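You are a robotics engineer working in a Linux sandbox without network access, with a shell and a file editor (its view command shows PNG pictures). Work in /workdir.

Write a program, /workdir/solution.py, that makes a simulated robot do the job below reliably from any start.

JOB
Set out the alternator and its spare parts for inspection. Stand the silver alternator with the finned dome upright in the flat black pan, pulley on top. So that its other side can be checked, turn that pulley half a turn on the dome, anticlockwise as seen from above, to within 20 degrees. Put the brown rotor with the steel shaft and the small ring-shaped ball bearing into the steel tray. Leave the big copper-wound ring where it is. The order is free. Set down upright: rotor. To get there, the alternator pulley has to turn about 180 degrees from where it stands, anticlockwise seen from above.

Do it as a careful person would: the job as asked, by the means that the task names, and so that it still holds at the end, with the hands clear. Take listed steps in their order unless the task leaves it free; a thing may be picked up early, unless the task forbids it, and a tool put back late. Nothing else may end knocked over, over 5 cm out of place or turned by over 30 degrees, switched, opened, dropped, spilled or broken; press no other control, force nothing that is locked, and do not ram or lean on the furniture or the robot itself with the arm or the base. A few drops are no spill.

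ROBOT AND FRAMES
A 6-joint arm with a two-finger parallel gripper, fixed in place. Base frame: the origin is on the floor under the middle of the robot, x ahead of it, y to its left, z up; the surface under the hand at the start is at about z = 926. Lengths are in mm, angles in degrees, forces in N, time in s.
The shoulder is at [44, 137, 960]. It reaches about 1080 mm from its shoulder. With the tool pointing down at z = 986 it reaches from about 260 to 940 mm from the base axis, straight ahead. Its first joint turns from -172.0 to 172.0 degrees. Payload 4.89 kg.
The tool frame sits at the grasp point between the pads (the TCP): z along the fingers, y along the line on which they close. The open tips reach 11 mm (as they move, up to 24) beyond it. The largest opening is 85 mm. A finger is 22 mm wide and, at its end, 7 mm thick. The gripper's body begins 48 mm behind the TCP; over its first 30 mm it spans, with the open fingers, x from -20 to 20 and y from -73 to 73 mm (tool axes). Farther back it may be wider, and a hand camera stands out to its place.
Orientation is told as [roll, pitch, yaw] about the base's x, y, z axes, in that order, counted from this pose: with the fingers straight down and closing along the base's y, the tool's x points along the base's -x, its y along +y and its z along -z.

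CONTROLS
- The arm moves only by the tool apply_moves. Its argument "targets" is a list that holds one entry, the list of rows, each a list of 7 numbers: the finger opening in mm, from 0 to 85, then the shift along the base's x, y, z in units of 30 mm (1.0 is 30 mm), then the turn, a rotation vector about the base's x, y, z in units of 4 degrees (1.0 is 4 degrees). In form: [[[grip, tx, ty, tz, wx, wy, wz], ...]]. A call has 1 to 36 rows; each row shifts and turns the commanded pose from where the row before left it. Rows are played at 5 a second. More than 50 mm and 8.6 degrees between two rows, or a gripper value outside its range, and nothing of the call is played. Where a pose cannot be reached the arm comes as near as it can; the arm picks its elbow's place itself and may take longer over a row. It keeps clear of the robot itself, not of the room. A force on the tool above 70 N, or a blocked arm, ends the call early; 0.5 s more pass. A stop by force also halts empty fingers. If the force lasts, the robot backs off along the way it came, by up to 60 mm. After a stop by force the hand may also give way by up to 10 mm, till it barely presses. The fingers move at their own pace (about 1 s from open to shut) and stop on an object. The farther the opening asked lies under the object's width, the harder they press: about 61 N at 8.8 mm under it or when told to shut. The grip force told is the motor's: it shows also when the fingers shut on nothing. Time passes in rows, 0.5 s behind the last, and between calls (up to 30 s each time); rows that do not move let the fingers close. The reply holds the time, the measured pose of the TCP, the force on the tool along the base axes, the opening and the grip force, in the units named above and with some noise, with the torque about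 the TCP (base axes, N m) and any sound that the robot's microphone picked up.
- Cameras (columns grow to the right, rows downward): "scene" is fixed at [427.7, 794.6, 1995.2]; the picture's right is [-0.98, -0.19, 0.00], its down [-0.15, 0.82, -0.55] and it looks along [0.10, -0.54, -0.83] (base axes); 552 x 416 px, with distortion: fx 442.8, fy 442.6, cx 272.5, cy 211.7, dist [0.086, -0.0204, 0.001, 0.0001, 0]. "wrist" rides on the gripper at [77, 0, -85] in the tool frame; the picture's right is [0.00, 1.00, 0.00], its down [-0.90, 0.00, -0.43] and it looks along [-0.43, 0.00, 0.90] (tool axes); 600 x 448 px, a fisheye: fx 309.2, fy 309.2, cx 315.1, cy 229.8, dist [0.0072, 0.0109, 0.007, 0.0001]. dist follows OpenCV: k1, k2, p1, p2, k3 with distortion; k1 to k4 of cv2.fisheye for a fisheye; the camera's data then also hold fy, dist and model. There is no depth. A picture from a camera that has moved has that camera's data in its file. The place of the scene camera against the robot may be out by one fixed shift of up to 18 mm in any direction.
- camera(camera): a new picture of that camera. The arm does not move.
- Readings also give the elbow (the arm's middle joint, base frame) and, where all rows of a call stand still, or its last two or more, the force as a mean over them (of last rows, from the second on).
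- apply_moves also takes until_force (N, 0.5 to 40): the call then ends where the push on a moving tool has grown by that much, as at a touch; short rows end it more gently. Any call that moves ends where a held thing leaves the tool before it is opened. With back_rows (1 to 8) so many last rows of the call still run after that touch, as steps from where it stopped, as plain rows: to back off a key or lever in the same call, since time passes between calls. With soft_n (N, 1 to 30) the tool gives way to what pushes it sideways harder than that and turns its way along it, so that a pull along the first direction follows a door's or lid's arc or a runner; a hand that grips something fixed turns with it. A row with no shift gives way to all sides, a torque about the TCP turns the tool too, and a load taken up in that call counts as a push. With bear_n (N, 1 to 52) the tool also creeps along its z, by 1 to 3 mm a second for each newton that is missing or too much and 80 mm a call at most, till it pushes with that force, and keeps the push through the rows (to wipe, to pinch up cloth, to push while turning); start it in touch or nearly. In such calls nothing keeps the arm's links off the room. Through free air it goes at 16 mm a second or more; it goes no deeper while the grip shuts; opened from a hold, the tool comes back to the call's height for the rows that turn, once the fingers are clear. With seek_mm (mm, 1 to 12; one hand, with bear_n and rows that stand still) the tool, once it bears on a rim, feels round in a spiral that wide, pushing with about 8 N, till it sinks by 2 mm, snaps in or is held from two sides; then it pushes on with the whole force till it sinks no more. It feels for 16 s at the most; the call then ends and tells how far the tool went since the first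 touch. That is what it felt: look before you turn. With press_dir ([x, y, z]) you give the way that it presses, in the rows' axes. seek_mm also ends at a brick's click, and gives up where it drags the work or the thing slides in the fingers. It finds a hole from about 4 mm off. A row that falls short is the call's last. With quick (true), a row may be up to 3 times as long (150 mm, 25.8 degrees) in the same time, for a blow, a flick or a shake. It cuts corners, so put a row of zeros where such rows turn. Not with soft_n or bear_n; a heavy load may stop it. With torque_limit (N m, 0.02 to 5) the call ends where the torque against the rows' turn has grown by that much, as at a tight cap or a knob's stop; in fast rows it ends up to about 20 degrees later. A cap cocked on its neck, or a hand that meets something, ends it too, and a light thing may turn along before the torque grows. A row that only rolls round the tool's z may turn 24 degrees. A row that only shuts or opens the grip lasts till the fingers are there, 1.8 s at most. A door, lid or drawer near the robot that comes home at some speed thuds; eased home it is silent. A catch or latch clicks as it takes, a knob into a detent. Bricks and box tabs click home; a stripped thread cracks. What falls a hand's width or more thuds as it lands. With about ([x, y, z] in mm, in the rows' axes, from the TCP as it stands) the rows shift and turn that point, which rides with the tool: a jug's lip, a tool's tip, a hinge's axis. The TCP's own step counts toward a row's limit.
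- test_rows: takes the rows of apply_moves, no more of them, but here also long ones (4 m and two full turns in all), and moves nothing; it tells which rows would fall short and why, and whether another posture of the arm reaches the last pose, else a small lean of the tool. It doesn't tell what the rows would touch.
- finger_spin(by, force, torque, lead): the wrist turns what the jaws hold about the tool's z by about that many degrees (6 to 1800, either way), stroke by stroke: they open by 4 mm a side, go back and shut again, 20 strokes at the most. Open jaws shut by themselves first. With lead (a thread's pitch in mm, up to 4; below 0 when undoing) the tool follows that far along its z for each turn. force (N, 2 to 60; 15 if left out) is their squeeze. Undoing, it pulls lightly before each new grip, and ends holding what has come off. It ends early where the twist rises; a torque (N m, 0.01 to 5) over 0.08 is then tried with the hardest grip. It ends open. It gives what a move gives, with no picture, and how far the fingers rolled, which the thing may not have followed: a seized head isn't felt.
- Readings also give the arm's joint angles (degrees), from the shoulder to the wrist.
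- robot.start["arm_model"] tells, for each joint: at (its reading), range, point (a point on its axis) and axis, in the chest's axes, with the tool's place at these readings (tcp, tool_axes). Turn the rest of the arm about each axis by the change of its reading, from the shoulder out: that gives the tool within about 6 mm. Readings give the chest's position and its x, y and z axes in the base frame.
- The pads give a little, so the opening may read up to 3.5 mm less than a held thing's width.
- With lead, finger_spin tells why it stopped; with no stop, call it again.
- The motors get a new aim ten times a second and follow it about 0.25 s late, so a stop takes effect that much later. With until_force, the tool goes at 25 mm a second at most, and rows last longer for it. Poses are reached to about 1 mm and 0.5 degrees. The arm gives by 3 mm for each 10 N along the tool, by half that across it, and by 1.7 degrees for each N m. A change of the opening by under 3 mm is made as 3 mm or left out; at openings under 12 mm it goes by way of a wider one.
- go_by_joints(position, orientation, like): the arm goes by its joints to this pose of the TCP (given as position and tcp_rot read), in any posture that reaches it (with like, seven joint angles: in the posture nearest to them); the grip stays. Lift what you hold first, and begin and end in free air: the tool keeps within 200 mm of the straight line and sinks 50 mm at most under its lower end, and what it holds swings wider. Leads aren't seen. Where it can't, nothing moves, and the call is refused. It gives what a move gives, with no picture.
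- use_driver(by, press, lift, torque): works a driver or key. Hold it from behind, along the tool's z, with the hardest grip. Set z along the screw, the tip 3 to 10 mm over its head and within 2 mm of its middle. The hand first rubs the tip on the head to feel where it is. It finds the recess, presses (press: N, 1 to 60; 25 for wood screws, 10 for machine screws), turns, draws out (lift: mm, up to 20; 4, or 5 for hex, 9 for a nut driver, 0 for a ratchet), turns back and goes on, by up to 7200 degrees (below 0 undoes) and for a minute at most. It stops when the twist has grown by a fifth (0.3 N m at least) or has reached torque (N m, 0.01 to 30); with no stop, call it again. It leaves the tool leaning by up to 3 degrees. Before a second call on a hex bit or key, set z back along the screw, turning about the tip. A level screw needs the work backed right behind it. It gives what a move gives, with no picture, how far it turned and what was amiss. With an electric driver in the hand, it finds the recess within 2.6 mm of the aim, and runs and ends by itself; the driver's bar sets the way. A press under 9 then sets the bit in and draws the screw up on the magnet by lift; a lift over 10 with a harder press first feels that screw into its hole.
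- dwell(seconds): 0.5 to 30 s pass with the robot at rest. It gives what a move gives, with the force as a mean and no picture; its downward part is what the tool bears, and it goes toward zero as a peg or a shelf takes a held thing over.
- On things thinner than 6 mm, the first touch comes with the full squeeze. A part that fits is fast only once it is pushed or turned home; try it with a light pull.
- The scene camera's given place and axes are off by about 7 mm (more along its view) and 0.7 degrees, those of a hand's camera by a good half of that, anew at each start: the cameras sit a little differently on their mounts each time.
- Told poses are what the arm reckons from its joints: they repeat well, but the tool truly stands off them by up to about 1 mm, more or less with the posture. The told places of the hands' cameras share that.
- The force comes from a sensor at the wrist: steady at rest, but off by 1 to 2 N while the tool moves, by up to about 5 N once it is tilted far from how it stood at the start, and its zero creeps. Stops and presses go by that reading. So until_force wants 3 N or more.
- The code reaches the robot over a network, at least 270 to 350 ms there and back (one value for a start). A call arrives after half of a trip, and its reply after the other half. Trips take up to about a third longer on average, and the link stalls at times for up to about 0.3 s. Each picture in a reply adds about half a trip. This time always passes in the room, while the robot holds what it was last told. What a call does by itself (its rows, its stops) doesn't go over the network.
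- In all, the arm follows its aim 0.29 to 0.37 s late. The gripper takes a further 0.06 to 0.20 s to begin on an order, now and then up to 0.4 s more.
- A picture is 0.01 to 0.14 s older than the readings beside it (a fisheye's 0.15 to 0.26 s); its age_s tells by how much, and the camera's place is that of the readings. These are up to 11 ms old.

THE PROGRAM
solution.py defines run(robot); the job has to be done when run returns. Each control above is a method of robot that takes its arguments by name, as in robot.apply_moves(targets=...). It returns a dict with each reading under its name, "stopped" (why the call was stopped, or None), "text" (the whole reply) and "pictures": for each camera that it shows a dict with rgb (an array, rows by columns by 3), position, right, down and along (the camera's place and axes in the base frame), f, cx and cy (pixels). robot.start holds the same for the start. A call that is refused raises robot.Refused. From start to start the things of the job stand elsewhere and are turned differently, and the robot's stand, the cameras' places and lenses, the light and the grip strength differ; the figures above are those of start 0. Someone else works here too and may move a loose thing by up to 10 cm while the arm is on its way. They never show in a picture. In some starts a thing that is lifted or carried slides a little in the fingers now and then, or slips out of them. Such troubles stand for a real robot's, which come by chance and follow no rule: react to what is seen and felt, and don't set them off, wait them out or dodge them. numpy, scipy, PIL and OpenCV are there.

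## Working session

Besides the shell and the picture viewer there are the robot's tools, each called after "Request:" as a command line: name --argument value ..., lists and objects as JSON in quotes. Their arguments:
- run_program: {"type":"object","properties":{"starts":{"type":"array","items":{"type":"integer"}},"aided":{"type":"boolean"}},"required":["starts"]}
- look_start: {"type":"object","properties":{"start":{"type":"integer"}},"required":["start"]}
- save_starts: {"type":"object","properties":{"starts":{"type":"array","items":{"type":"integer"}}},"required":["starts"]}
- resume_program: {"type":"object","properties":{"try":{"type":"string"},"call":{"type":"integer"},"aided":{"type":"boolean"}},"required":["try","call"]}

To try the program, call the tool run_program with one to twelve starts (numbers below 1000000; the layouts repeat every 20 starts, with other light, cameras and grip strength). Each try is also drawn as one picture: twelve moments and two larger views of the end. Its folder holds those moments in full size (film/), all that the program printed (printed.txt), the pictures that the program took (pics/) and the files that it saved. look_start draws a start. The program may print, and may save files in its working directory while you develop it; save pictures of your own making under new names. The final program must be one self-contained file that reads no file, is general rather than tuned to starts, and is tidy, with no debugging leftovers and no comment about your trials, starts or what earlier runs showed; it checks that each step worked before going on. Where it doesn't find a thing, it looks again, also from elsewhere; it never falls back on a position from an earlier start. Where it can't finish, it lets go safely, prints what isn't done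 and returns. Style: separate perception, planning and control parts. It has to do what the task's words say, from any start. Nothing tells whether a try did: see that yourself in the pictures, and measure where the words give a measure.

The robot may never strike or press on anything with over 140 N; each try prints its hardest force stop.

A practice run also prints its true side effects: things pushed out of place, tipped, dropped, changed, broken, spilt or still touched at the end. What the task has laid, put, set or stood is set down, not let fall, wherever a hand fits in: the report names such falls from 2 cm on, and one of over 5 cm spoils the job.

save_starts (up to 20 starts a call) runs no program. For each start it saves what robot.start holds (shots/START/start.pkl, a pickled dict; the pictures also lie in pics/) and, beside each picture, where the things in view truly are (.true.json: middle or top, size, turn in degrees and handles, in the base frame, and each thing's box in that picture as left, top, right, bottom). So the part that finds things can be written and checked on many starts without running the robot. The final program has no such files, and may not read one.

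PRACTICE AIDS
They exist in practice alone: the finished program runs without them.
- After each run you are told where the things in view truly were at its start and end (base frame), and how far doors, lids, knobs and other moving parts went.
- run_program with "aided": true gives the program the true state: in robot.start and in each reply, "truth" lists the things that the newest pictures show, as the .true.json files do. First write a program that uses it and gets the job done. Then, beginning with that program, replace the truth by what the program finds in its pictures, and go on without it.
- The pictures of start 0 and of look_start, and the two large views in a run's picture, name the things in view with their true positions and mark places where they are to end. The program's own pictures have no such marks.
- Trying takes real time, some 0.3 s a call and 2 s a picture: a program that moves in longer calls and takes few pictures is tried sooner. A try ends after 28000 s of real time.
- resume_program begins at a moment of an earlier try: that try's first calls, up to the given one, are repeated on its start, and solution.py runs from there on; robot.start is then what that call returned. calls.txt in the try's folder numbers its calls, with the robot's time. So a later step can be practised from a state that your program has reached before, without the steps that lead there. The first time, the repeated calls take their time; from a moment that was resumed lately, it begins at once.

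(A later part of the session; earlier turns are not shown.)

```bash
cd /workdir && ls && wc -l dev/*.py && cat dev/p0_common.py
```

```text
dev
pics
runs
shots
solution.py
start0
    30 dev/base.py
    23 dev/cam.py
    34 dev/dbg.py
    19 dev/dbgrun.py
    18 dev/kin0.py
  1306 dev/lib.py
     8 dev/mont.py
   128 dev/p0_common.py
   382 dev/p1_perception.py
   362 dev/p2_planning.py
    71 dev/p3_control.py
   329 dev/p4_job.py
    15 dev/survey.py
    16 dev/t_bias.py
    22 dev/t_plan.py
    20 dev/t_scene.py
    19 dev/t_wrist.py
  2802 total
"""Sets out an alternator and its spare parts for inspection.

The bearing and the rotor go into the steel tray, the same side up as they lie. The alternator
is stood in the black pan and its pulley is turned half a turn anticlockwise on the dome.
Lengths are in mm, angles in degrees and forces in N, all in the robot's base frame.
"""
from collections import namedtuple
from contextlib import suppress
from dataclasses import dataclass, field, replace
from itertools import product

import cv2
import numpy as np
from scipy import ndimage
from scipy.spatial.transform import Rotation, Slerp

# ======================================================================================
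# Geometry and the model of the bench
# ======================================================================================

UP = np.array([0.0, 0.0, 1.0])
NOMINAL_BENCH = 926.0       # as specified; the true height is found by touch
FULL_OPENING = 85.0
PAD_HALF_WIDTH = 11.0
FLOOR_THICKNESS = 4.0       # of the pan and the tray
WALL_THICKNESS = 6.0
PULLEY_TOP = 158.0
ROTOR_RADIUS = 44.5

Pose = namedtuple("Pose", "position axes")
Place = namedtuple("Place", "xy yaw")
# An upright prism on a rectangle (half sides) that is grown by a radius.
Prism = namedtuple("Prism", "half radius height")

SHAPES = {
    "alternator": [Prism((0, 0), 67, 128), Prism((78, 0), 14, 122), Prism((0, 0), 30, PULLEY_TOP)],
    "rotor": [Prism((28, ROTOR_RADIUS), 0, 2 * ROTOR_RADIUS), Prism((75, 10), 0, 54)],
    "bearing": [Prism((0, 0), 24, 13)],
    "stator": [Prism((0, 0), 65, 62)],
    "pan": [Prism((200, 140), 0, 30)],
    "tray": [Prism((120, 80), 0, 40)],
}
CLUTTER = Prism((0, 0), 6, 33)
CONTAINERS = ("pan", "tray")
DESTINATION = {"bearing": "tray", "rotor": "tray", "alternator": "pan"}


def wrap(angle, period=360.0):
    return (angle + period / 2) % period - period / 2


def direction(angle):
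    angle = np.radians(angle)
    return np.stack([np.cos(angle), np.sin(angle)], -1)


def bearing_of(xy):
    return np.degrees(np.arctan2(xy[..., 1], xy[..., 0]))


def turned(xy, angle):
    xy = np.asarray(xy, float)
    return xy[..., :1] * direction(angle) + xy[..., 1:] * direction(angle + 90)


def at_height(xy, z):
    xy = np.asarray(xy, float)
    return np.stack(np.broadcast_arrays(xy[..., 0], xy[..., 1], z), -1)


def length(vectors):
    return np.linalg.norm(vectors, axis=-1)


def combinations(*ranges):
    return [grid.ravel() for grid in np.meshgrid(*ranges, indexing="ij")]


def outline_distance(prism, place, xy):
    """Signed distance in plan from the outline of a prism."""
    over = np.abs(turned(xy - place.xy, -place.yaw)) - prism.half
    return length(np.maximum(over, 0)) + np.minimum(over.max(-1), 0) - prism.radius


def room_inside(name, place, container, container_place):
    """Gap in plan between a thing and the container's nearest wall; negative if it juts out."""
    offset = np.abs(turned(place.xy - container_place.xy, -container_place.yaw))
    along = np.abs(direction(place.yaw - container_place.yaw))
    extent = np.max([p.half[0] * along + p.half[1] * along[..., ::-1] + p.radius
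                     for p in SHAPES[name]], 0)
    return (np.array(SHAPES[container][0].half) - WALL_THICKNESS - offset - extent).min(-1)


@dataclass
class Bench:
    """What is known of the bench: its height and edge, the named things and small clutter."""
    height: float = NOMINAL_BENCH
    places: dict = field(default_factory=dict)
    clutter: np.ndarray = field(default_factory=lambda: np.zeros((0, 2)))
    corners: np.ndarray = None

    def inset(self, xy):
        """How far inside the bench's edge these spots lie."""
        if self.corners is None:
            return np.full(np.shape(xy)[:-1], np.inf)
        edges = np.roll(self.corners, -1, 0) - self.corners
        inward = turned(edges, 90) / length(edges)[:, None]
        return (xy @ inward.T - (self.corners * inward).sum(-1)).min(-1)

    def ground(self, xy):
        """Height of the surface that a part rests on at this spot."""
        for name in CONTAINERS:
            if name in self.places and outline_distance(SHAPES[name][0], self.places[name], xy) < 0:
                return self.height + FLOOR_THICKNESS
        return self.height

    def foot(self, name):
        return self.height if name in CONTAINERS else self.ground(self.places[name].xy)

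    def is_home(self, name):
        container = DESTINATION[name]
        return room_inside(name, self.places[name], container, self.places[container]) > -4


class Setback(Exception):
    """A step did not work out; it may be tried again."""
```

```bash
cd /workdir && cat dev/p1_perception.py
```

```text
# ======================================================================================
# Perception
# ======================================================================================

Sighting = namedtuple("Sighting", "place score")
# How a thing shows from afar: a ring of one material at some height, with paint around it.
Look = namedtuple("Look", "material height ring surround period")
LOOKS = {
    "stator": Look("copper", 60, (46, 62), (85, 110), 0),
    "pan": Look("dark", 15, (0, 130), (200, 290), 180),
    "tray": Look("sheet", 40, (0, 66), (125, 175), 180),
    "alternator": Look("steel", 110, (0, 55), (85, 125), 180),
    "rotor": Look("copper", 45, (0, 32), (65, 95), 180),
    "bearing": Look("unpainted", 10, (14, 22), (29, 38), 0),
}


def ramp(value, low, high):
    return np.clip((value - low) / (high - low), 0, 1)


def circle(radius, count=32):
    return radius * direction(np.arange(count) * 360.0 / count)


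def square_grid(half, step):
    ticks = np.arange(-round(half / step), round(half / step) + 1) * float(step)
    return np.stack(np.meshgrid(ticks, ticks), -1)


def ring_mean(plan, ring, step):
    radius = length(square_grid(ring[1] + step, step))
    kernel = ramp(radius, ring[1] + step / 2, ring[1] - step / 2)
    if ring[0]:
        kernel *= ramp(radius, ring[0] - step / 2, ring[0] + step / 2)
    return cv2.filter2D(np.nan_to_num(plan), -1, kernel / kernel.sum(),
                        borderType=cv2.BORDER_CONSTANT)


def peaks(score, grid, spacing, count):
    """The points of the grid with the highest scores, at least `spacing` apart."""
    score, found = score.copy(), []
    while len(found) < count and score.max() > 0.01:
        found.append(grid[np.unravel_index(score.argmax(), score.shape)])
        score[length(grid - found[-1]) < spacing] = 0
    return found


class Picture:
    """A picture with its camera, split into layers that tell how much a pixel shows a material."""

    def __init__(self, data, shift=(0.0, 0.0, 0.0)):
        self.data = data
        self.position = np.array(data["position"], float) + shift
        self.axes = np.array([data["right"], data["down"], data["along"]], float)
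        red, green, blue = cv2.split(cv2.GaussianBlur(np.float32(data["rgb"]), (0, 0), 0.7))
        painted = (blue > 2 * red) & (blue > 1.3 * green) & (blue > 90)
        level = float(np.median(blue[painted])) if painted.mean() > 0.02 else 200.0
        paint = ramp((blue - red) / level, 0.12, 0.5)
        copper = ramp((red - blue) / (red + blue + 25), 0.2, 0.4)
        dark = ramp(np.maximum(red, blue) / level, 0.45, 0.25) * (1 - copper)
        steel = (1 - paint) * (1 - copper) * (1 - dark)
        detail = cv2.GaussianBlur(np.abs(red - cv2.GaussianBlur(red, (0, 0), 1.5)), (0, 0), 2)
        self.layers = {"paint": paint, "unpainted": 1 - paint, "copper": copper, "dark": dark,
                       "steel": steel, "sheet": steel * ramp(detail / level, 0.035, 0.012),
                       "red": red / level, "blue": blue / level}
        self.usable = np.ones(red.shape, np.uint8)

    def pixels(self, points):
        seen = (points - self.position) @ self.axes.T
        k = self.data["dist"]
        aside = length(seen[..., :2]) + 1e-9
        if self.data["model"] == "fisheye":
            angle = np.arctan2(aside, seen[..., 2])
            bent = angle * np.polyval([k[3], k[2], k[1], k[0], 1], angle ** 2)
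            x, y = seen[..., 0] * bent / aside, seen[..., 1] * bent / aside
            outside = angle > 1.08
        else:
            outside = aside > 1.4 * seen[..., 2]
            a, b = np.moveaxis(seen[..., :2] / np.maximum(seen[..., 2:], 1), -1, 0)
            r2 = a * a + b * b
            gain = np.polyval([k[4], k[1], k[0], 1], r2)
            x = a * gain + 2 * k[2] * a * b + k[3] * (r2 + 2 * a * a)
            y = b * gain + 2 * k[3] * a * b + k[2] * (r2 + 2 * b * b)
        data = self.data
        found = np.stack([data["f"] * x + data["cx"], data["fy"] * y + data["cy"]], -1)
        return np.where(outside[..., None], -10.0, found)

    def sample(self, layer, points):
        """A layer's values where these points appear; NaN where they cannot be seen."""
        where = np.float32(self.pixels(points)).reshape(-1, points.shape[-2], 2)
        image = np.where(self.usable, self.layers[layer], np.float32(np.nan))
        values = cv2.remap(image, where, None, cv2.INTER_LINEAR, borderValue=np.nan)
        return values.reshape(points.shape[:-1])

    def hide(self, points, margin=1):
        """Leaves out the part of the picture that the hull of these points covers."""
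        where = self.pixels(points).reshape(-1, 2)
        where = where[(where != -10.0).any(-1)]
        if len(where):
            hull = cv2.convexHull(np.int32(np.round(where)))
            cv2.fillConvexPoly(self.usable, hull, 0)
            cv2.polylines(self.usable, [hull], True, 0, 2 * margin)

    def cast(self, points, z):
        """Where the lines of sight through these points meet the level z."""
        rays = points - self.position
        return self.position[:2] + rays[..., :2] * (z - self.position[2]) / rays[..., 2:]


def convex_parts(name):
    """A thing's visible form as convex sets of points, from the middle of its foot."""
    def upright(outline, *heights):
        return np.vstack([at_height(outline, z) for z in heights])

    def lying(radius, *ends):
        return upright(circle(radius), *ends)[:, ::-1] + ROTOR_RADIUS * UP

    corners = np.array([[1, 1], [1, -1], [-1, -1], [-1, 1]])
    if name == "alternator":
        return [upright(circle(63), 0, 97), upright(circle(29), 128, PULLEY_TOP),
                np.vstack([upright(circle(65), 97), upright(circle(32), 128)]),
                upright(corners * (90, 12), 88, 114)]
    if name == "rotor":
        return [lying(43, -26, 26), lying(7.5, -75, 75)]
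    if name == "rotor windings":
        return [lying(41, -25, 25), lying(9.5, -62, -40)]
    prism = SHAPES[name][0]
    if name == "tray":      # its outer walls mirror the bench, so only the opening stands out
        return [upright(corners * prism.half, prism.height)]
    return [upright(circle(prism.radius) if prism.radius else corners * prism.half, 0, prism.height)]


def placed_parts(name, place, foot):
    return [at_height(place.xy + turned(part[:, :2], place.yaw), foot + part[:, 2])
            for part in convex_parts(name)]


def solid_parts(name, place, foot):
    """The placed parts of a thing, including what does not stand out from the bench."""
    parts = placed_parts(name, place, foot)
    if name == "tray":
        return [np.vstack([parts[0], at_height(parts[0][:, :2], foot)])]
    return parts


def hand_parts(opening):
    """Convex sets of points in the tool frame that cover what the camera sees of the gripper."""
    tip, pad = tip_reach(opening), opening / 2
    boxes = [((-12, 12), (pad - 0.5, pad + 9), (tip - 40, tip + 0.5)),
             ((-12, 12), (pad, pad + 13), (tip - 40, tip - 8)),
             ((-20, 20), (pad - 4, pad + 32), (tip - 60, tip - 36)),
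             ((-20, 20), (pad / 2, pad + 34), (-80, tip - 50)),
             ((-20, 24), (0, 45), (-80, -50))]
    boxes = [np.stack(combinations(*(np.linspace(*ends, 5) for ends in box)), -1) for box in boxes]
    return boxes + [box * (1, -1, 1) for box in boxes]


def silhouette(picture, name, place, foot, level, count=64):
    """Points and outward normals along a thing's silhouette, cast onto a level."""
    hulls = []
    for part in placed_parts(name, place, foot):
        corners = cv2.convexHull(np.float32(picture.cast(part, level) - place.xy))[:, 0]
        edges = np.roll(corners, -1, 0) - corners
        hulls.append((corners, edges, edges[:, ::-1] * (1, -1) / length(edges)[:, None]))
    spacing = sum(length(edges).sum() for _, edges, _ in hulls) / count
    points, normals = [], []
    for corners, edges, outward in hulls:
        run = np.concatenate([[0], np.cumsum(length(edges))])
        index = np.interp(np.arange(spacing / 2, run[-1] - 1e-3, spacing), run, np.arange(len(run)))
        edge = index.astype(int)
        along = corners[edge] + (index - edge)[:, None] * edges[edge]
        free = np.all([((along[:, None] - c) * n).sum(-1).max(1) > -0.1 for c, _, n in hulls], 0)
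        points.append(along[free])
        normals.append(outward[edge][free])
    return place.xy + np.vstack(points), np.vstack(normals)


def edge_steps(picture, layer, outline, level, shifts, band):
    """How much a layer falls from inside to outside at each point of a shifted outline."""
    points, normals = outline
    here, outward, along = (picture.pixels(at_height(points + offset, level))
                            for offset in (0, normals, turned(normals, 90)))
    a, b = outward - here, along - here
    pixel = length(b) / np.maximum(np.abs(a[:, 0] * b[:, 1] - a[:, 1] * b[:, 0]), 1e-3)
    across = np.maximum(band, 2 * pixel)[:, None] * normals
    inner, outer = (picture.sample(layer, at_height(points + shifts + offset, level))
                    for offset in (-across, across))
    return np.nan_to_num(inner - outer)


def fit_outline(picture, cues, guess, foot, height, reach, swing):
    """Shifts and turns a thing's silhouette until it lies on the edge of its material.

    `cues` pairs forms with layers. The score is the share of the outline that shows such an edge.
    """
    level, best = foot + height, Sighting(guess, 0.0)
    pixel = length(picture.position - at_height(guess.xy, level)) / picture.data["f"]
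    turn_step = min(15.0, swing / 2)
    while reach > pixel:
        step, centre = reach / 5, best.place
        shifts = square_grid(reach, step).reshape(-1, 1, 2)
        turns = np.arange(-swing, swing + 1e-6, turn_step) if swing else np.zeros(1)
        options = []
        for yaw in centre.yaw + turns:
            score = 0.0
            for form, layer in cues:
                outline = silhouette(picture, form, Place(centre.xy, yaw), foot, level)
                score = score + edge_steps(picture, layer, outline, level, shifts, step).mean(-1)
            options.append(Sighting(Place(centre.xy + shifts[score.argmax(), 0], yaw), score.max()))
        best = max(options, key=lambda option: option.score)
        reach, swing, turn_step = reach / 2.2, turn_step, turn_step / 2
    return best


def enclosure(picture, name, place, foot):
    """How well paint borders a thing's silhouette all round; one or two sides count for little."""
    level = foot + LOOKS[name].height
    outline = silhouette(picture, name, place, foot, level, 128)
    steps = edge_steps(picture, "unpainted", outline, level, 0.0, LOOKS[name].ring[1] / 10)
    facing = (direction(place.yaw + np.arange(0, 360, 90)) @ outline[1].T).clip(0) ** 2
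    return np.sort(facing @ steps / facing.sum(1)) @ (0.25, 0.45, 0.2, 0.1)


def find_bench(picture, height, centre, reach):
    """The corners of the bench top: the hull of the largest painted area in plan."""
    grid = centre + square_grid(reach, 8)
    painted = np.uint8(picture.sample("paint", at_height(grid, height)) > 0.8)
    painted = cv2.morphologyEx(painted, cv2.MORPH_OPEN, np.ones((5, 5), np.uint8))
    labels, count = ndimage.label(painted * (length(grid - centre) < reach))
    if not count:
        return None
    largest = 1 + np.bincount(labels.ravel())[1:].argmax()
    return cv2.convexHull(np.float32(grid[labels == largest]))[:, 0]


def spot_candidates(picture, name, bench, centre, reach, count=6):
    """Rough places where a thing may stand on the painted bench, the likeliest first."""
    look = LOOKS[name]
    step = look.ring[1] / 8
    grid = centre + square_grid(reach + look.surround[1], step)
    plane = at_height(grid, bench.height + look.height)
    paint = picture.sample("paint", plane)
    material = ring_mean(picture.sample(look.material, plane), look.ring, step)
    if name == "bearing":
        material *= 0.5 + ramp(ring_mean(paint, (0, 7), step) - (1 - material), 0, 0.5)
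    visible = ring_mean(np.float32(np.isfinite(paint)), look.surround, step)
    surround = ring_mean(paint, look.surround, step).clip(0) / np.maximum(visible, 0.5)
    likely = material ** 2 * surround * (length(grid - centre) < reach)
    likely[likely > 0.01] *= bench.inset(grid[likely > 0.01]) > -20
    found = []
    for xy in peaks(likely, grid, 1.5 * look.ring[1], count):
        place, _ = fit_outline(picture, [(name, "unpainted")], Place(xy, 0.0), bench.height,
                               look.height, 0.6 * look.ring[1], look.period / 2)
        cell = np.unravel_index(length(grid - place.xy).argmin(), material.shape)
        score = enclosure(picture, name, place, bench.height) * material[cell]
        found.append(Sighting(place, score * np.sqrt(surround[cell])))
    return sorted(found, key=lambda sighting: -sighting.score)


def find_dark_ring(picture, rings, level, centre, reach):
    """The best match for a dark ring between two brighter ones, given as ranges of radii."""
    def contrast(around, half, step):
        grid = around + square_grid(half + rings[2][1], step)
        plan = np.log(picture.sample("red", at_height(grid, level)) + 0.1)
        inner, middle, outer = (ring_mean(plan, ring, step) for ring in rings)
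        whole = ring_mean(np.float32(np.isnan(plan)), (0, rings[2][1]), step) < 0.01
        return (np.minimum(inner, outer) - middle) * whole * (length(grid - around) < half), grid

    best = Sighting(Place(centre, 0.0), 0.0)
    for rough in peaks(*contrast(centre, reach, 1.0), 15, 6):
        for xy in peaks(*contrast(rough, 2.0, 0.25), 15, 1):
            spokes = np.array([at_height(xy + circle(np.mean(ring)), level) for ring in rings])
            inner, middle, outer = np.log(picture.sample("red", spokes) + 0.1)
            score = np.mean(np.minimum(inner, outer) - middle > 0.08)
            if score > best.score:
                best = Sighting(Place(xy, 0.0), score)
    return best


def measure_bearing(picture, centre, foot, reach):
    found = find_dark_ring(picture, ((12.5, 14.5), (16.5, 19), (21, 23)), foot + 13, centre, reach)
    return found.place if found.score > 0.6 else None


def measure_alternator(picture, centre, foot, reach):
    """Its axis, from the recess around the pulley's nut, and its yaw, from the two ears."""
    found = find_dark_ring(picture, ((0, 8), (10.5, 14), (17, 26)), foot + PULLEY_TOP, centre, reach)
    xy = found.place.xy
    dome = picture.sample("steel", at_height(xy + circle(55), foot + 106))
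    if found.score < 0.6 or np.nan_to_num(dome).mean() < 0.7:
        return None
    yaws = np.arange(360.0)
    along, across = combinations(np.arange(73, 87, 2.0), np.arange(-3, 4, 1.5))

    def strip(offset):
        points = turned(np.stack([along, across + offset], -1), yaws[:, None])
        return picture.sample("red", at_height(xy + points, foot + 106)).mean(-1)

    ear = np.nan_to_num(np.minimum(strip(8) - strip(18), strip(-8) - strip(-18))).clip(0)
    both = ndimage.gaussian_filter1d(ear[:180] + ear[180:], 2, mode="wrap")
    return Place(xy, yaws[both.argmax()])


def measure_nut(picture, place, foot):
    """The angle of the pulley's hexagon nut against the ears, which repeats every 60 degrees."""
    angles = np.arange(0, 360, 3.0)
    spokes = np.arange(8.0, 10.6, 0.5)[:, None, None] * direction(place.yaw + angles)
    shade = np.nan_to_num(picture.sample("red", at_height(place.xy + spokes, foot + PULLEY_TOP)))
    return np.degrees(np.angle(shade.mean(0) @ np.exp(6j * np.radians(angles)))) / 6


def measure_rotor(picture, centre, foot, reach):
    step = 3.0
    grid = centre + square_grid(reach + 90, step)
    copper = picture.sample("copper", at_height(grid, foot + ROTOR_RADIUS))
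    likely = (ring_mean(copper, (0, 40), step) - ring_mean(copper, (65, 85), step))
    cues = [("rotor windings", "copper"), ("rotor", "unpainted")]
    found = [fit_outline(picture, cues, Place(xy, 0.0), foot, ROTOR_RADIUS, 20, 180)
             for xy in peaks(likely * (length(grid - centre) < reach), grid, 60, 2)]
    best = max(found, key=lambda sighting: sighting.score, default=None)
    return best.place if best and best.score > 0.35 else None


def measure(picture, name, bench, guess, reach):
    """A thing's exact place from a close picture, or None if it is not near the guess."""
    close_up = {"bearing": measure_bearing, "rotor": measure_rotor, "alternator": measure_alternator}
    if name in close_up:
        foot = bench.ground(guess.xy)
        place = close_up[name](picture, guess.xy, foot, reach)
        if place and bench.ground(place.xy) != foot:
            place = close_up[name](picture, place.xy, bench.ground(place.xy), 15)
        return place
    if name in CONTAINERS:
        place, _ = fit_outline(picture, [(name, "unpainted")], guess, bench.height,
                               LOOKS[name].height, reach, 45)
        return place if enclosure(picture, name, place, bench.height) > 0.4 else None
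    found = spot_candidates(picture, name, bench, guess.xy, reach, count=2)
    return found[0].place if found and found[0].score > 0.25 else None


def find_clutter(picture, bench, centre, reach):
    """Spots on the bench that something small and dark stands on; hide the named things first."""
    grid = centre + square_grid(reach, 3)
    plane = at_height(grid, bench.height + 20)
    dark = np.uint8(picture.sample("dark", plane) * picture.sample("unpainted", plane) > 0.5)
    dark = cv2.morphologyEx(dark, cv2.MORPH_OPEN, np.ones((3, 3), np.uint8))
    spots = grid[::3, ::3][dark[::3, ::3] > 0]
    return spots[(length(spots - centre) < reach) & (bench.inset(spots) > 25)]


def find_bare_spots(picture, bench, centre, reach):
    """Spots with nothing but paint for a hand's breadth around them."""
    grid = centre + square_grid(reach, 5)
    paint = picture.sample("paint", at_height(grid, bench.height))
    bare = ndimage.binary_closing(paint > 0.6)
    spots = grid[5 * ndimage.distance_transform_edt(bare) > 55]
    return spots[bench.inset(spots) > 110]


def measure_mount(data, pose, opening):
    """The hand camera's true place in the tool frame, from the light side faces of the pads."""
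    low = np.array([opening / 2 + 1.5, tip_reach(opening) - 34.3])
    size = np.array([5.0, 34.3])
    sides = [((0, 0.1), (0, 0.9), (1, 0)), ((1, 0.1), (1, 0.9), (-1, 0)),
             ((0.2, 0), (0.8, 0), (0, 1)), ((0.2, 1), (0.8, 1), (0, -2))]
    points = low + size * np.vstack([np.linspace(a, b, 8) for a, b, _ in sides])
    inward = np.repeat([normal for _, _, normal in sides], 8, 0)
    picture, shift = Picture(data), np.zeros(3)
    for step, count, band in ((0.8, 14, 1.0), (0.2, 6, 0.45)):
        pairs = np.insert([points + band * inward, points - band * inward], 0, PAD_HALF_WIDTH, -1)
        pairs = np.concatenate([pairs, pairs * (1, -1, 1)], 1)
        ticks = step * np.arange(-count, count + 1)
        shifts = shift + np.stack(combinations(ticks, ticks, ticks), -1)
        inner, outer = (picture.sample("red", pose.position + (side - shifts[:, None]) @ pose.axes.T)
                        for side in pairs)
        score = np.nan_to_num((inner - outer) / (inner + 0.3)).clip(0).mean(-1)
        shift = shifts[score.argmax()]
    told = (picture.position - pose.position) @ pose.axes
    return told + shift if score.max() > 0.1 else None
```

```bash
cd /workdir && cat dev/p2_planning.py
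```

```text
# ======================================================================================
# Planning
# ======================================================================================

CAMERA_IN_TOOL = np.array([77.0, 0.0, -85.0])
CLEAR_SIGHT = np.array([-0.17, 0.0, 0.985])     # line of sight that is well clear of the fingers
STANDOFF = 70.0                                 # length of the straight approach to a grasp
CARRY_GAP = 16.0                                # between a carried thing and what it passes over

# width: between the pads; opening: on the way in and out; touch: force that ends a set-down
Grip = namedtuple("Grip", "width opening weight touch speed")
GRIPS = {
    "bearing": Grip(47, 66, 0, 4, 180),
    "rotor": Grip(50, 80, 16, 8, 150),
    "alternator": Grip(60, 85, 45, 20, 110),
}
# heading: of the camera's side of the hand; lean: of the fingers toward that heading
Grasp = namedtuple("Grasp", "xy heading lean")


def tool_axes(heading, lean):
    """Tool axes, as columns, for fingers that close along a level line."""
    heading, lean = np.broadcast_arrays(heading, np.radians(lean))
    ahead = at_height(direction(heading), 0.0)
    cos, sin = np.cos(lean)[..., None], np.sin(lean)[..., None]
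    x, z = cos * ahead + sin * UP, sin * ahead - cos * UP
    return np.stack([x, np.cross(z, x), z], -1)


def tip_reach(opening):
    """How far the fingertips stand beyond the TCP: they swing forward as they close."""
    return np.sqrt(57.15 ** 2 - (opening / 2 - 4.9) ** 2) - 32.2


def backed_off(pose, distance):
    return Pose(pose.position - distance * pose.axes[..., 2], pose.axes)


def raised(pose, distance):
    return Pose(pose.position + distance * UP, pose.axes)


def hand_spheres(opening):
    """Spheres (x, y, z, radius in the tool frame) that cover the gripper and its camera."""
    tip, pad = tip_reach(opening), opening / 2
    finger = [(x, pad + 4, tip - back, 4) for x in (-8, 0, 8) for back in (3, 10)]
    finger += [(x, pad + 6, tip - back, 7) for x in (-5, 5) for back in (19, 30)]
    finger += [(x, pad + out, tip - 49, 10) for x in (-8, 8) for out in (6, 22)]
    finger += [(x, y, z, 12) for x in (-9, 9) for y, z in ((pad + 19, -58), (pad / 2 + 32, -76))]
    body = [(x, y, -62, 14) for x in (-7, 7) for y in (-26, 0, 26)]
    body += [(0, 0, z, 40) for z in (-105, -130, -160, -190)]
    body += [(84, 0, -98, 32), (52, 0, -112, 20)]
    return np.array(finger + [(x, -y, z, r) for x, y, z, r in finger] + body, float)


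class Kinematics:
    """Closed-form model of the arm with its elbow up; works on arrays of poses."""

    def __init__(self, start):
        model = start["arm_model"]
        point, axis = np.array(model["point"]), np.array(model["axis"])
        self.base = point[0] + start["chest position"]
        self.upper_arm = length(np.cross(point[3] - point[1], axis[1]))
        self.forearm = length(np.cross(point[4] - point[3], axis[1]))
        self.offset = (point[5] - point[0]) @ axis[1]
        self.wrist = abs((point[6] - point[5]) @ axis[5])
        self.hand = (np.array(model["tcp"]) - point[5]) @ axis[6]
        limits = np.delete(np.array(model["range"]), 2, 0)
        self.low = limits[:, 0] + (4, 4, 9, 4, 4, 2)
        self.high = limits[:, 1] - (4, 4, 12, 4, 4, 2)
        self.low[4], self.high[4] = 25, 155     # clear of the wrist's singularity

    def joints(self, pose):
        x, y, z = np.moveaxis(pose.axes, -1, 0)
        centre = pose.position - self.hand * z - self.base
        aside = np.arcsin(self.offset / np.maximum(length(centre[..., :2]), self.offset))
        pan = bearing_of(centre) - np.degrees(aside)
        out, side = at_height(direction(pan), 0.0), at_height(direction(pan + 90), 0.0)
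        link = np.cross(z, side)
        link /= length(link)[..., None]
        wrist = centre - self.wrist * link
        far, high = (wrist * out).sum(-1), wrist[..., 2]
        a, b = self.upper_arm, self.forearm
        elbow = np.arccos(np.clip((far ** 2 + high ** 2 - a * a - b * b) / (2 * a * b), -1, 1))
        shoulder = np.arctan2(far, high) - np.arctan2(b * np.sin(elbow), a + b * np.cos(elbow))
        pitch = shoulder + elbow + np.arctan2(link[..., 2], (link * out).sum(-1))
        swing = np.arccos((z * side).sum(-1))
        roll = np.arctan2((y * link).sum(-1), -(x * link).sum(-1))
        return np.degrees(np.stack([np.radians(pan), shoulder, elbow, pitch, swing, roll], -1))

    def allows(self, joints):
        return ((joints >= self.low) & (joints <= self.high)).all(-1)

    def reaches(self, pose):
        return self.allows(self.joints(pose))

    def forward(self, joints):
        """The tool's pose, and the links as (one end, other end, radius)."""
        pan = joints[..., 0]
        shoulder, elbow, pitch, swing, roll = np.moveaxis(np.radians(joints[..., 1:, None]), -2, 0)
        out, side = at_height(direction(pan), 0.0), at_height(direction(pan + 90), 0.0)
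        bend = self.base + self.upper_arm * (np.sin(shoulder) * out + np.cos(shoulder) * UP)
        slope = shoulder + elbow
        wrist = bend + self.forearm * (np.sin(slope) * out + np.cos(slope) * UP)
        link = np.cos(pitch - slope) * out + np.sin(pitch - slope) * UP
        z = np.sin(swing) * np.cross(side, link) + np.cos(swing) * side
        x = -np.cos(roll) * link - np.sin(roll) * np.cross(z, link)
        knuckle = wrist + self.offset * side
        centre = knuckle + self.wrist * link
        links = [((self.base + 2 * bend) / 3 + self.offset * side, bend + self.offset * side, 50),
                 (bend + self.offset * side, bend, 58), (bend, wrist, 40), (wrist, knuckle, 40),
                 (knuckle, centre, 42), (centre - 20 * z, centre + 60 * z, 42)]
        return Pose(centre + self.hand * z, np.stack([x, np.cross(z, x), z], -1)), links


class Planner:
    """Chooses views, grasps and paths that are within reach and clear of the things."""

    def __init__(self, kinematics, bench):
        self.kinematics = kinematics
        self.bench = bench

    def obstacles(self, ignore):
        """(prism, place, height of its top, hollow) for everything but the ignored thing."""
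        bench = self.bench
        found = [(prism, place, bench.foot(name) + prism.height, name in CONTAINERS)
                 for name, place in bench.places.items() if name != ignore
                 for prism in SHAPES[name]]
        return found + [(CLUTTER, Place(xy, 0.0), bench.height + CLUTTER.height, False)
                        for xy in bench.clutter]

    def clearance(self, joints, opening, ignore=None, enough=40.0):
        """Least gap between the robot and the things for each row of joint angles."""
        pose, links = self.kinematics.forward(joints)
        hand = hand_spheres(opening)
        share = np.linspace(0, 1, 7)[:, None]
        centres = [pose.position[:, None] + hand[:, :3] @ np.swapaxes(pose.axes, 1, 2)]
        centres += [a[:, None] + share * (b - a)[:, None] for a, b, _ in links]
        centres = np.concatenate(centres, 1)
        radii = np.concatenate([hand[:, 3]] + [np.full(len(share), r) for _, _, r in links])
        radii = np.broadcast_to(radii, centres.shape[:2])
        lowest = centres[..., 2] - radii
        gaps = np.minimum(np.where(radii > 9, lowest - self.bench.height, enough), enough)
        for prism, place, top, hollow in self.obstacles(ignore):
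            near = lowest < top + enough
            points = centres[near]
            flat = outline_distance(prism, place, points[:, :2])
            if hollow:
                flat = np.maximum(flat, -flat - WALL_THICKNESS)
            over = np.stack([flat, points[:, 2] - top], -1)
            distance = length(np.maximum(over, 0)) + np.minimum(over.max(-1), 0)
            gaps[near] = np.minimum(gaps[near], distance - radii[near])
        return gaps.min(1)

    def transit(self, joints, goal, opening):
        """Tool poses along a move by the joints, with the shoulder drawn up as far as needed."""
        end = self.kinematics.joints(goal)
        share = np.linspace(0, 1, 61)[:, None]
        progress = np.clip(1.3 * share - 0.15, 0, 1)
        arch = np.sin(np.pi / 2 * np.clip(4 * np.minimum(share, 1 - share), 0, 1))
        wanted = min(30.0, self.clearance(np.array([joints, end]), opening).min() - 2)
        options = []
        for lift in (0, 6, 12, 20, 30):
            path = joints + (progress if lift else share) * (end - joints)
            path = path - lift * arch * np.array([0, 1, 0, 1, 0, 0])
            options.append((min(self.clearance(path, opening).min(), wanted), -lift, path))
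            if options[-1][0] >= wanted:
                break
        gap, _, path = max(options, key=lambda option: option[:2])
        if gap < min(wanted, 3):
            raise Setback("no clear way for the arm")
        return self.kinematics.forward(path)[0]

    def view(self, joints, target, distance, avoid=()):
        """A pose with the hand camera above the target; `avoid` lists headings already used."""
        heading, lean, slant, scale = combinations(
            np.arange(-180, 180, 10), np.arange(-40, 61, 10), np.arange(0, 51, 5), (1, 0.85, 1.2))
        inward = direction(bearing_of(self.kinematics.base - target))
        sight = -at_height(np.sin(np.radians(slant))[:, None] * inward, np.cos(np.radians(slant)))
        axes = tool_axes(heading, lean)
        position = target - (distance * scale)[:, None] * sight - axes @ CAMERA_IN_TOOL
        angles = self.kinematics.joints(Pose(position, axes))
        askew = np.degrees(np.arccos(np.clip(((axes @ CLEAR_SIGHT) * sight).sum(-1), -1, 1)))
        cost = slant + askew ** 2 / 12 + 50 * abs(scale - 1) + 0.03 * length(angles - joints)
        for used in avoid:
            cost += 0.5 * np.maximum(70 - abs(wrap(heading - used)), 0)
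        usable = np.flatnonzero(self.kinematics.allows(angles) & (angles[:, 2] > 20) & (askew < 25))
        usable = usable[np.argsort(cost[usable])][:300]
        if len(usable):
            usable = usable[self.clearance(angles[usable], FULL_OPENING) > 30]
        if not len(usable):
            raise Setback("no place to look from")
        return Pose(position[usable[0]], axes[usable[0]])

    def grasp_pose(self, name, grasp, foot):
        """The tool's pose for a grasp of a thing whose foot is at the given height."""
        lean = np.radians(np.abs(grasp.lean)) + 1e-6
        tip = tip_reach(GRIPS[name].width)
        corner_below = tip * np.cos(lean) + PAD_HALF_WIDTH * np.sin(lean)
        corner_ahead = tip * np.sin(lean) - PAD_HALF_WIDTH * np.cos(lean)
        if name == "rotor":         # by the drum's two faces, above the shaft
            ahead, height = 0.0, ROTOR_RADIUS + 35
        elif name == "alternator":  # by the pulley, with the fingertips just off the dome
            ahead, height = np.maximum(corner_ahead - 2, 0), 129.5 + corner_below
        else:                       # by the middle of the pads' strip that is low enough
            back = -6 * np.tan(lean)
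            front = np.minimum(6 / np.tan(lean), back + 2 * PAD_HALF_WIDTH / np.cos(lean))
            ahead, height = corner_ahead + (back + front) / 2, 2 + corner_below
        xy = grasp.xy - np.asarray(np.sign(grasp.lean) * ahead)[..., None] * direction(grasp.heading)
        return Pose(at_height(xy, foot + height), tool_axes(grasp.heading, grasp.lean))

    def access_cost(self, name, pose):
        """Grows as grasp poses get cramped; infinite if they or their approach are impossible."""
        stages = [self.kinematics.joints(backed_off(pose, back)) for back in (0, 25, STANDOFF)]
        usable = np.all([self.kinematics.allows(joints) for joints in stages], 0)
        gap = np.zeros(len(usable))
        gap[usable] = np.min([self.clearance(joints[usable], GRIPS[name].opening, name, 16.0)
                              for joints in stages], 0)
        elbow = stages[0][:, 2]
        cost = (16 - gap) ** 2 / 5 + 0.5 * np.maximum(25 - elbow, 0) + np.maximum(elbow - 130, 0)
        return np.where(gap > 1.5, cost, np.inf)

    def picks(self, name, joints):
        """Ways to take hold of a thing, with their costs."""
        place = self.bench.places[name]
        leans = np.arange(-60, 61, 3)
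        if name == "rotor":
            side, skew, lean = combinations((-90, 90), np.arange(-20, 21, 5), leans)
            heading = place.yaw + side + skew
        else:
            heading, lean = combinations(np.arange(-180, 180, 5), leans)
            skew = 0
        pose = self.grasp_pose(name, Grasp(place.xy, heading, lean), self.bench.foot(name))
        roll = self.kinematics.joints(pose)[:, 5]
        cost = self.access_cost(name, pose) + np.maximum(lean, -1.5 * lean) + 2 * np.abs(skew)
        return Grasp(place.xy, heading, lean), cost + 0.02 * abs(roll - joints[5])

    def drop(self, name, pick):
        """The best way to set a held thing down in its container, and its cost."""
        container = DESTINATION[name]
        box, half = self.bench.places[container], SHAPES[container][0].half
        along, across, heading = combinations(np.linspace(-0.7, 0.7, 21) * half[0],
                                              np.linspace(-0.55, 0.55, 11) * half[1],
                                              box.yaw + np.arange(0, 360, 10))
        xy = box.xy + turned(np.stack([along, across], -1), box.yaw)
        place = Place(xy, heading + 90)
        room = room_inside(name, place, container, box)
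        cost = 0.06 * np.hypot(along, across)
        if name == "alternator":    # the body swivels under the pulley, so the ears may point anywhere
            room = np.minimum(half[0] - abs(along), half[1] - abs(across)) - 92
        elif name == "bearing":     # at one end, which leaves the middle to the rotor
            cost = 0.2 * abs(abs(along) - 70)
        if container == "tray":
            drum, ring = (place if part == name else self.bench.places.get(part)
                          for part in ("rotor", "bearing"))
            if drum and ring:
                room = np.minimum(room, outline_distance(SHAPES["rotor"][0], drum, ring.xy) - 24)
        pose = self.grasp_pose(name, Grasp(xy, heading, pick.lean), self.bench.ground(box.xy))
        joints = self.kinematics.joints(pose)
        start = self.kinematics.joints(self.grasp_pose(name, pick, self.bench.height))
        turn = (joints[:, 0] - start[0]) - (joints[:, 5] - start[5])
        cost = cost + np.maximum(22 - room, 0) ** 2 / 8 + 0.05 * abs(turn)
        usable = np.flatnonzero((room > 6) & self.kinematics.allows(joints)
                                & self.kinematics.reaches(raised(pose, 40 + CARRY_GAP)))
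        usable = usable[np.argsort(cost[usable])][:1500]
        cost = cost[usable] + self.access_cost(name, Pose(pose.position[usable], pose.axes[usable]))
        if not np.isfinite(cost).any():
            return None, np.inf
        best = usable[cost.argmin()]
        return Grasp(xy[best], heading[best], pick.lean), cost.min()

    def transfer(self, name, joints):
        """The best grasp that serves both to lift a thing and to set it down, and its cost."""
        picks, costs = self.picks(name, joints)
        best, least = None, np.inf
        while costs.min() + 3 < least:
            index = costs.argmin()
            pick = Grasp(picks.xy, picks.heading[index], picks.lean[index])
            total = costs[index] + self.drop(name, pick)[1]
            if total < least:
                best, least = pick, total
            costs[(picks.lean == pick.lean) & (abs(wrap(picks.heading - pick.heading)) <= 90)] = np.inf
        return best, least

    def tray_order(self, joints):
        """The bearing and the rotor, in the order in which they hinder each other least."""
        def cost(order):
            trial = Planner(self.kinematics, replace(self.bench, places=dict(self.bench.places)))
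            total = 0.0
            for name in order:
                pick, effort = trial.transfer(name, joints)
                if pick is None:
                    return np.inf
                drop = trial.drop(name, pick)[0]
                trial.bench.places[name] = Place(drop.xy, drop.heading + 90)
                total += effort
            return total

        first, second = ["bearing", "rotor"], ["rotor", "bearing"]
        return first if cost(first) <= cost(second) + 8 else second

    def routes(self, name, start, end):
        """Ways across the bench with the height of what lies under them, low and short first."""
        sweep = max(length(np.array(p.half)) + p.radius for p in SHAPES[name]) + 18
        share = np.linspace(0, 1, 41)
        bow, peak = combinations(np.arange(-280, 281, 40), (0.6, 1, 1.7))
        aside = bow[:, None] * np.sin(np.pi * share ** peak[:, None])
        ways = (start + share[:, None] * (end - start)
                + aside[..., None] * direction(bearing_of(end - start) + 90))
        tops = np.full(aside.shape, self.bench.height)
        for prism, place, top, hollow in self.obstacles(name):
            distance = outline_distance(prism, place, ways)
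            tops = np.where((abs(distance) if hollow else distance) < sweep, np.maximum(tops, top), tops)
        rim = self.bench.height + SHAPES[DESTINATION[name]][0].height
        cost = (length(np.diff(ways, axis=1)).sum(1) + 10 * np.maximum(tops.max(1), rim + 4)
                + 10 * np.maximum(80 - self.bench.inset(ways).min(1), 0))
        return [(ways[i], tops[i], max(tops[i].max(), rim)) for i in np.argsort(cost)]

    def carry(self, name, pick, drop):
        """Tool poses that take a held thing, level and low, to just above where it is set down."""
        ends = [self.kinematics.joints(self.grasp_pose(name, grasp, self.bench.height))
                for grasp in (pick, drop)]
        change = ends[1] - ends[0]
        turn = change[0] - change[5]
        turn += wrap(drop.heading - pick.heading - turn)
        routes = self.routes(name, pick.xy, drop.xy)
        share = np.linspace(0, 1, len(routes[0][0]))
        timings = (share, ramp(share, 0.6, 1), ramp(share, 0, 0.4))
        for extra, (way, tops, highest), timing in product((0, 25, 60), routes, timings):
            grasps = Grasp(way, pick.heading + timing * turn, pick.lean)
            cruise = highest + CARRY_GAP + extra
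            feet = np.full(len(way), -np.inf)
            for foot in np.linspace(self.bench.height + 10, cruise, 15):
                feet[self.kinematics.reaches(self.grasp_pose(name, grasps, foot))] = foot
            if (feet < tops + 10).any():
                continue
            path = self.grasp_pose(name, grasps, feet)
            gaps = self.clearance(self.kinematics.joints(path), GRIPS[name].width, name)
            if gaps.min() >= min(12, gaps[0]):
                return path
        raise Setback(f"no clear way to carry the {name}")

    def pulley_stroke(self, angle, joints):
        """Grasps that, one after the other, turn the pulley by the angle or a good part of it."""
        place, foot = self.bench.places["alternator"], self.bench.foot("alternator")
        heading = np.sign(angle) * np.arange(0, 720, 5.0)
        options = []
        for lean in range(-45, 46, 5):
            pose = self.grasp_pose("alternator", Grasp(place.xy, heading, lean), foot + 2)
            cost, roll = self.access_cost("alternator", pose), self.kinematics.joints(pose)[:, 5]
            for strokes, first in product(range(1, 7), range(len(heading) // 2)):
                span = slice(first, first + int(np.ceil(abs(angle) / strokes / 5)) + 1)
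                if abs(np.diff(roll[span])).max() < 90:
                    total = (cost[span].max() + abs(lean) + 10 * strokes
                             + 0.02 * abs(roll[first] - joints[5]))
                    options.append((total, heading[first], lean, angle / strokes))
        total, first, lean, stroke = min(options)
        if not np.isfinite(total):
            raise Setback("the pulley is out of reach")
        return Grasp(place.xy, first + np.linspace(0, stroke, 37), lean)
```

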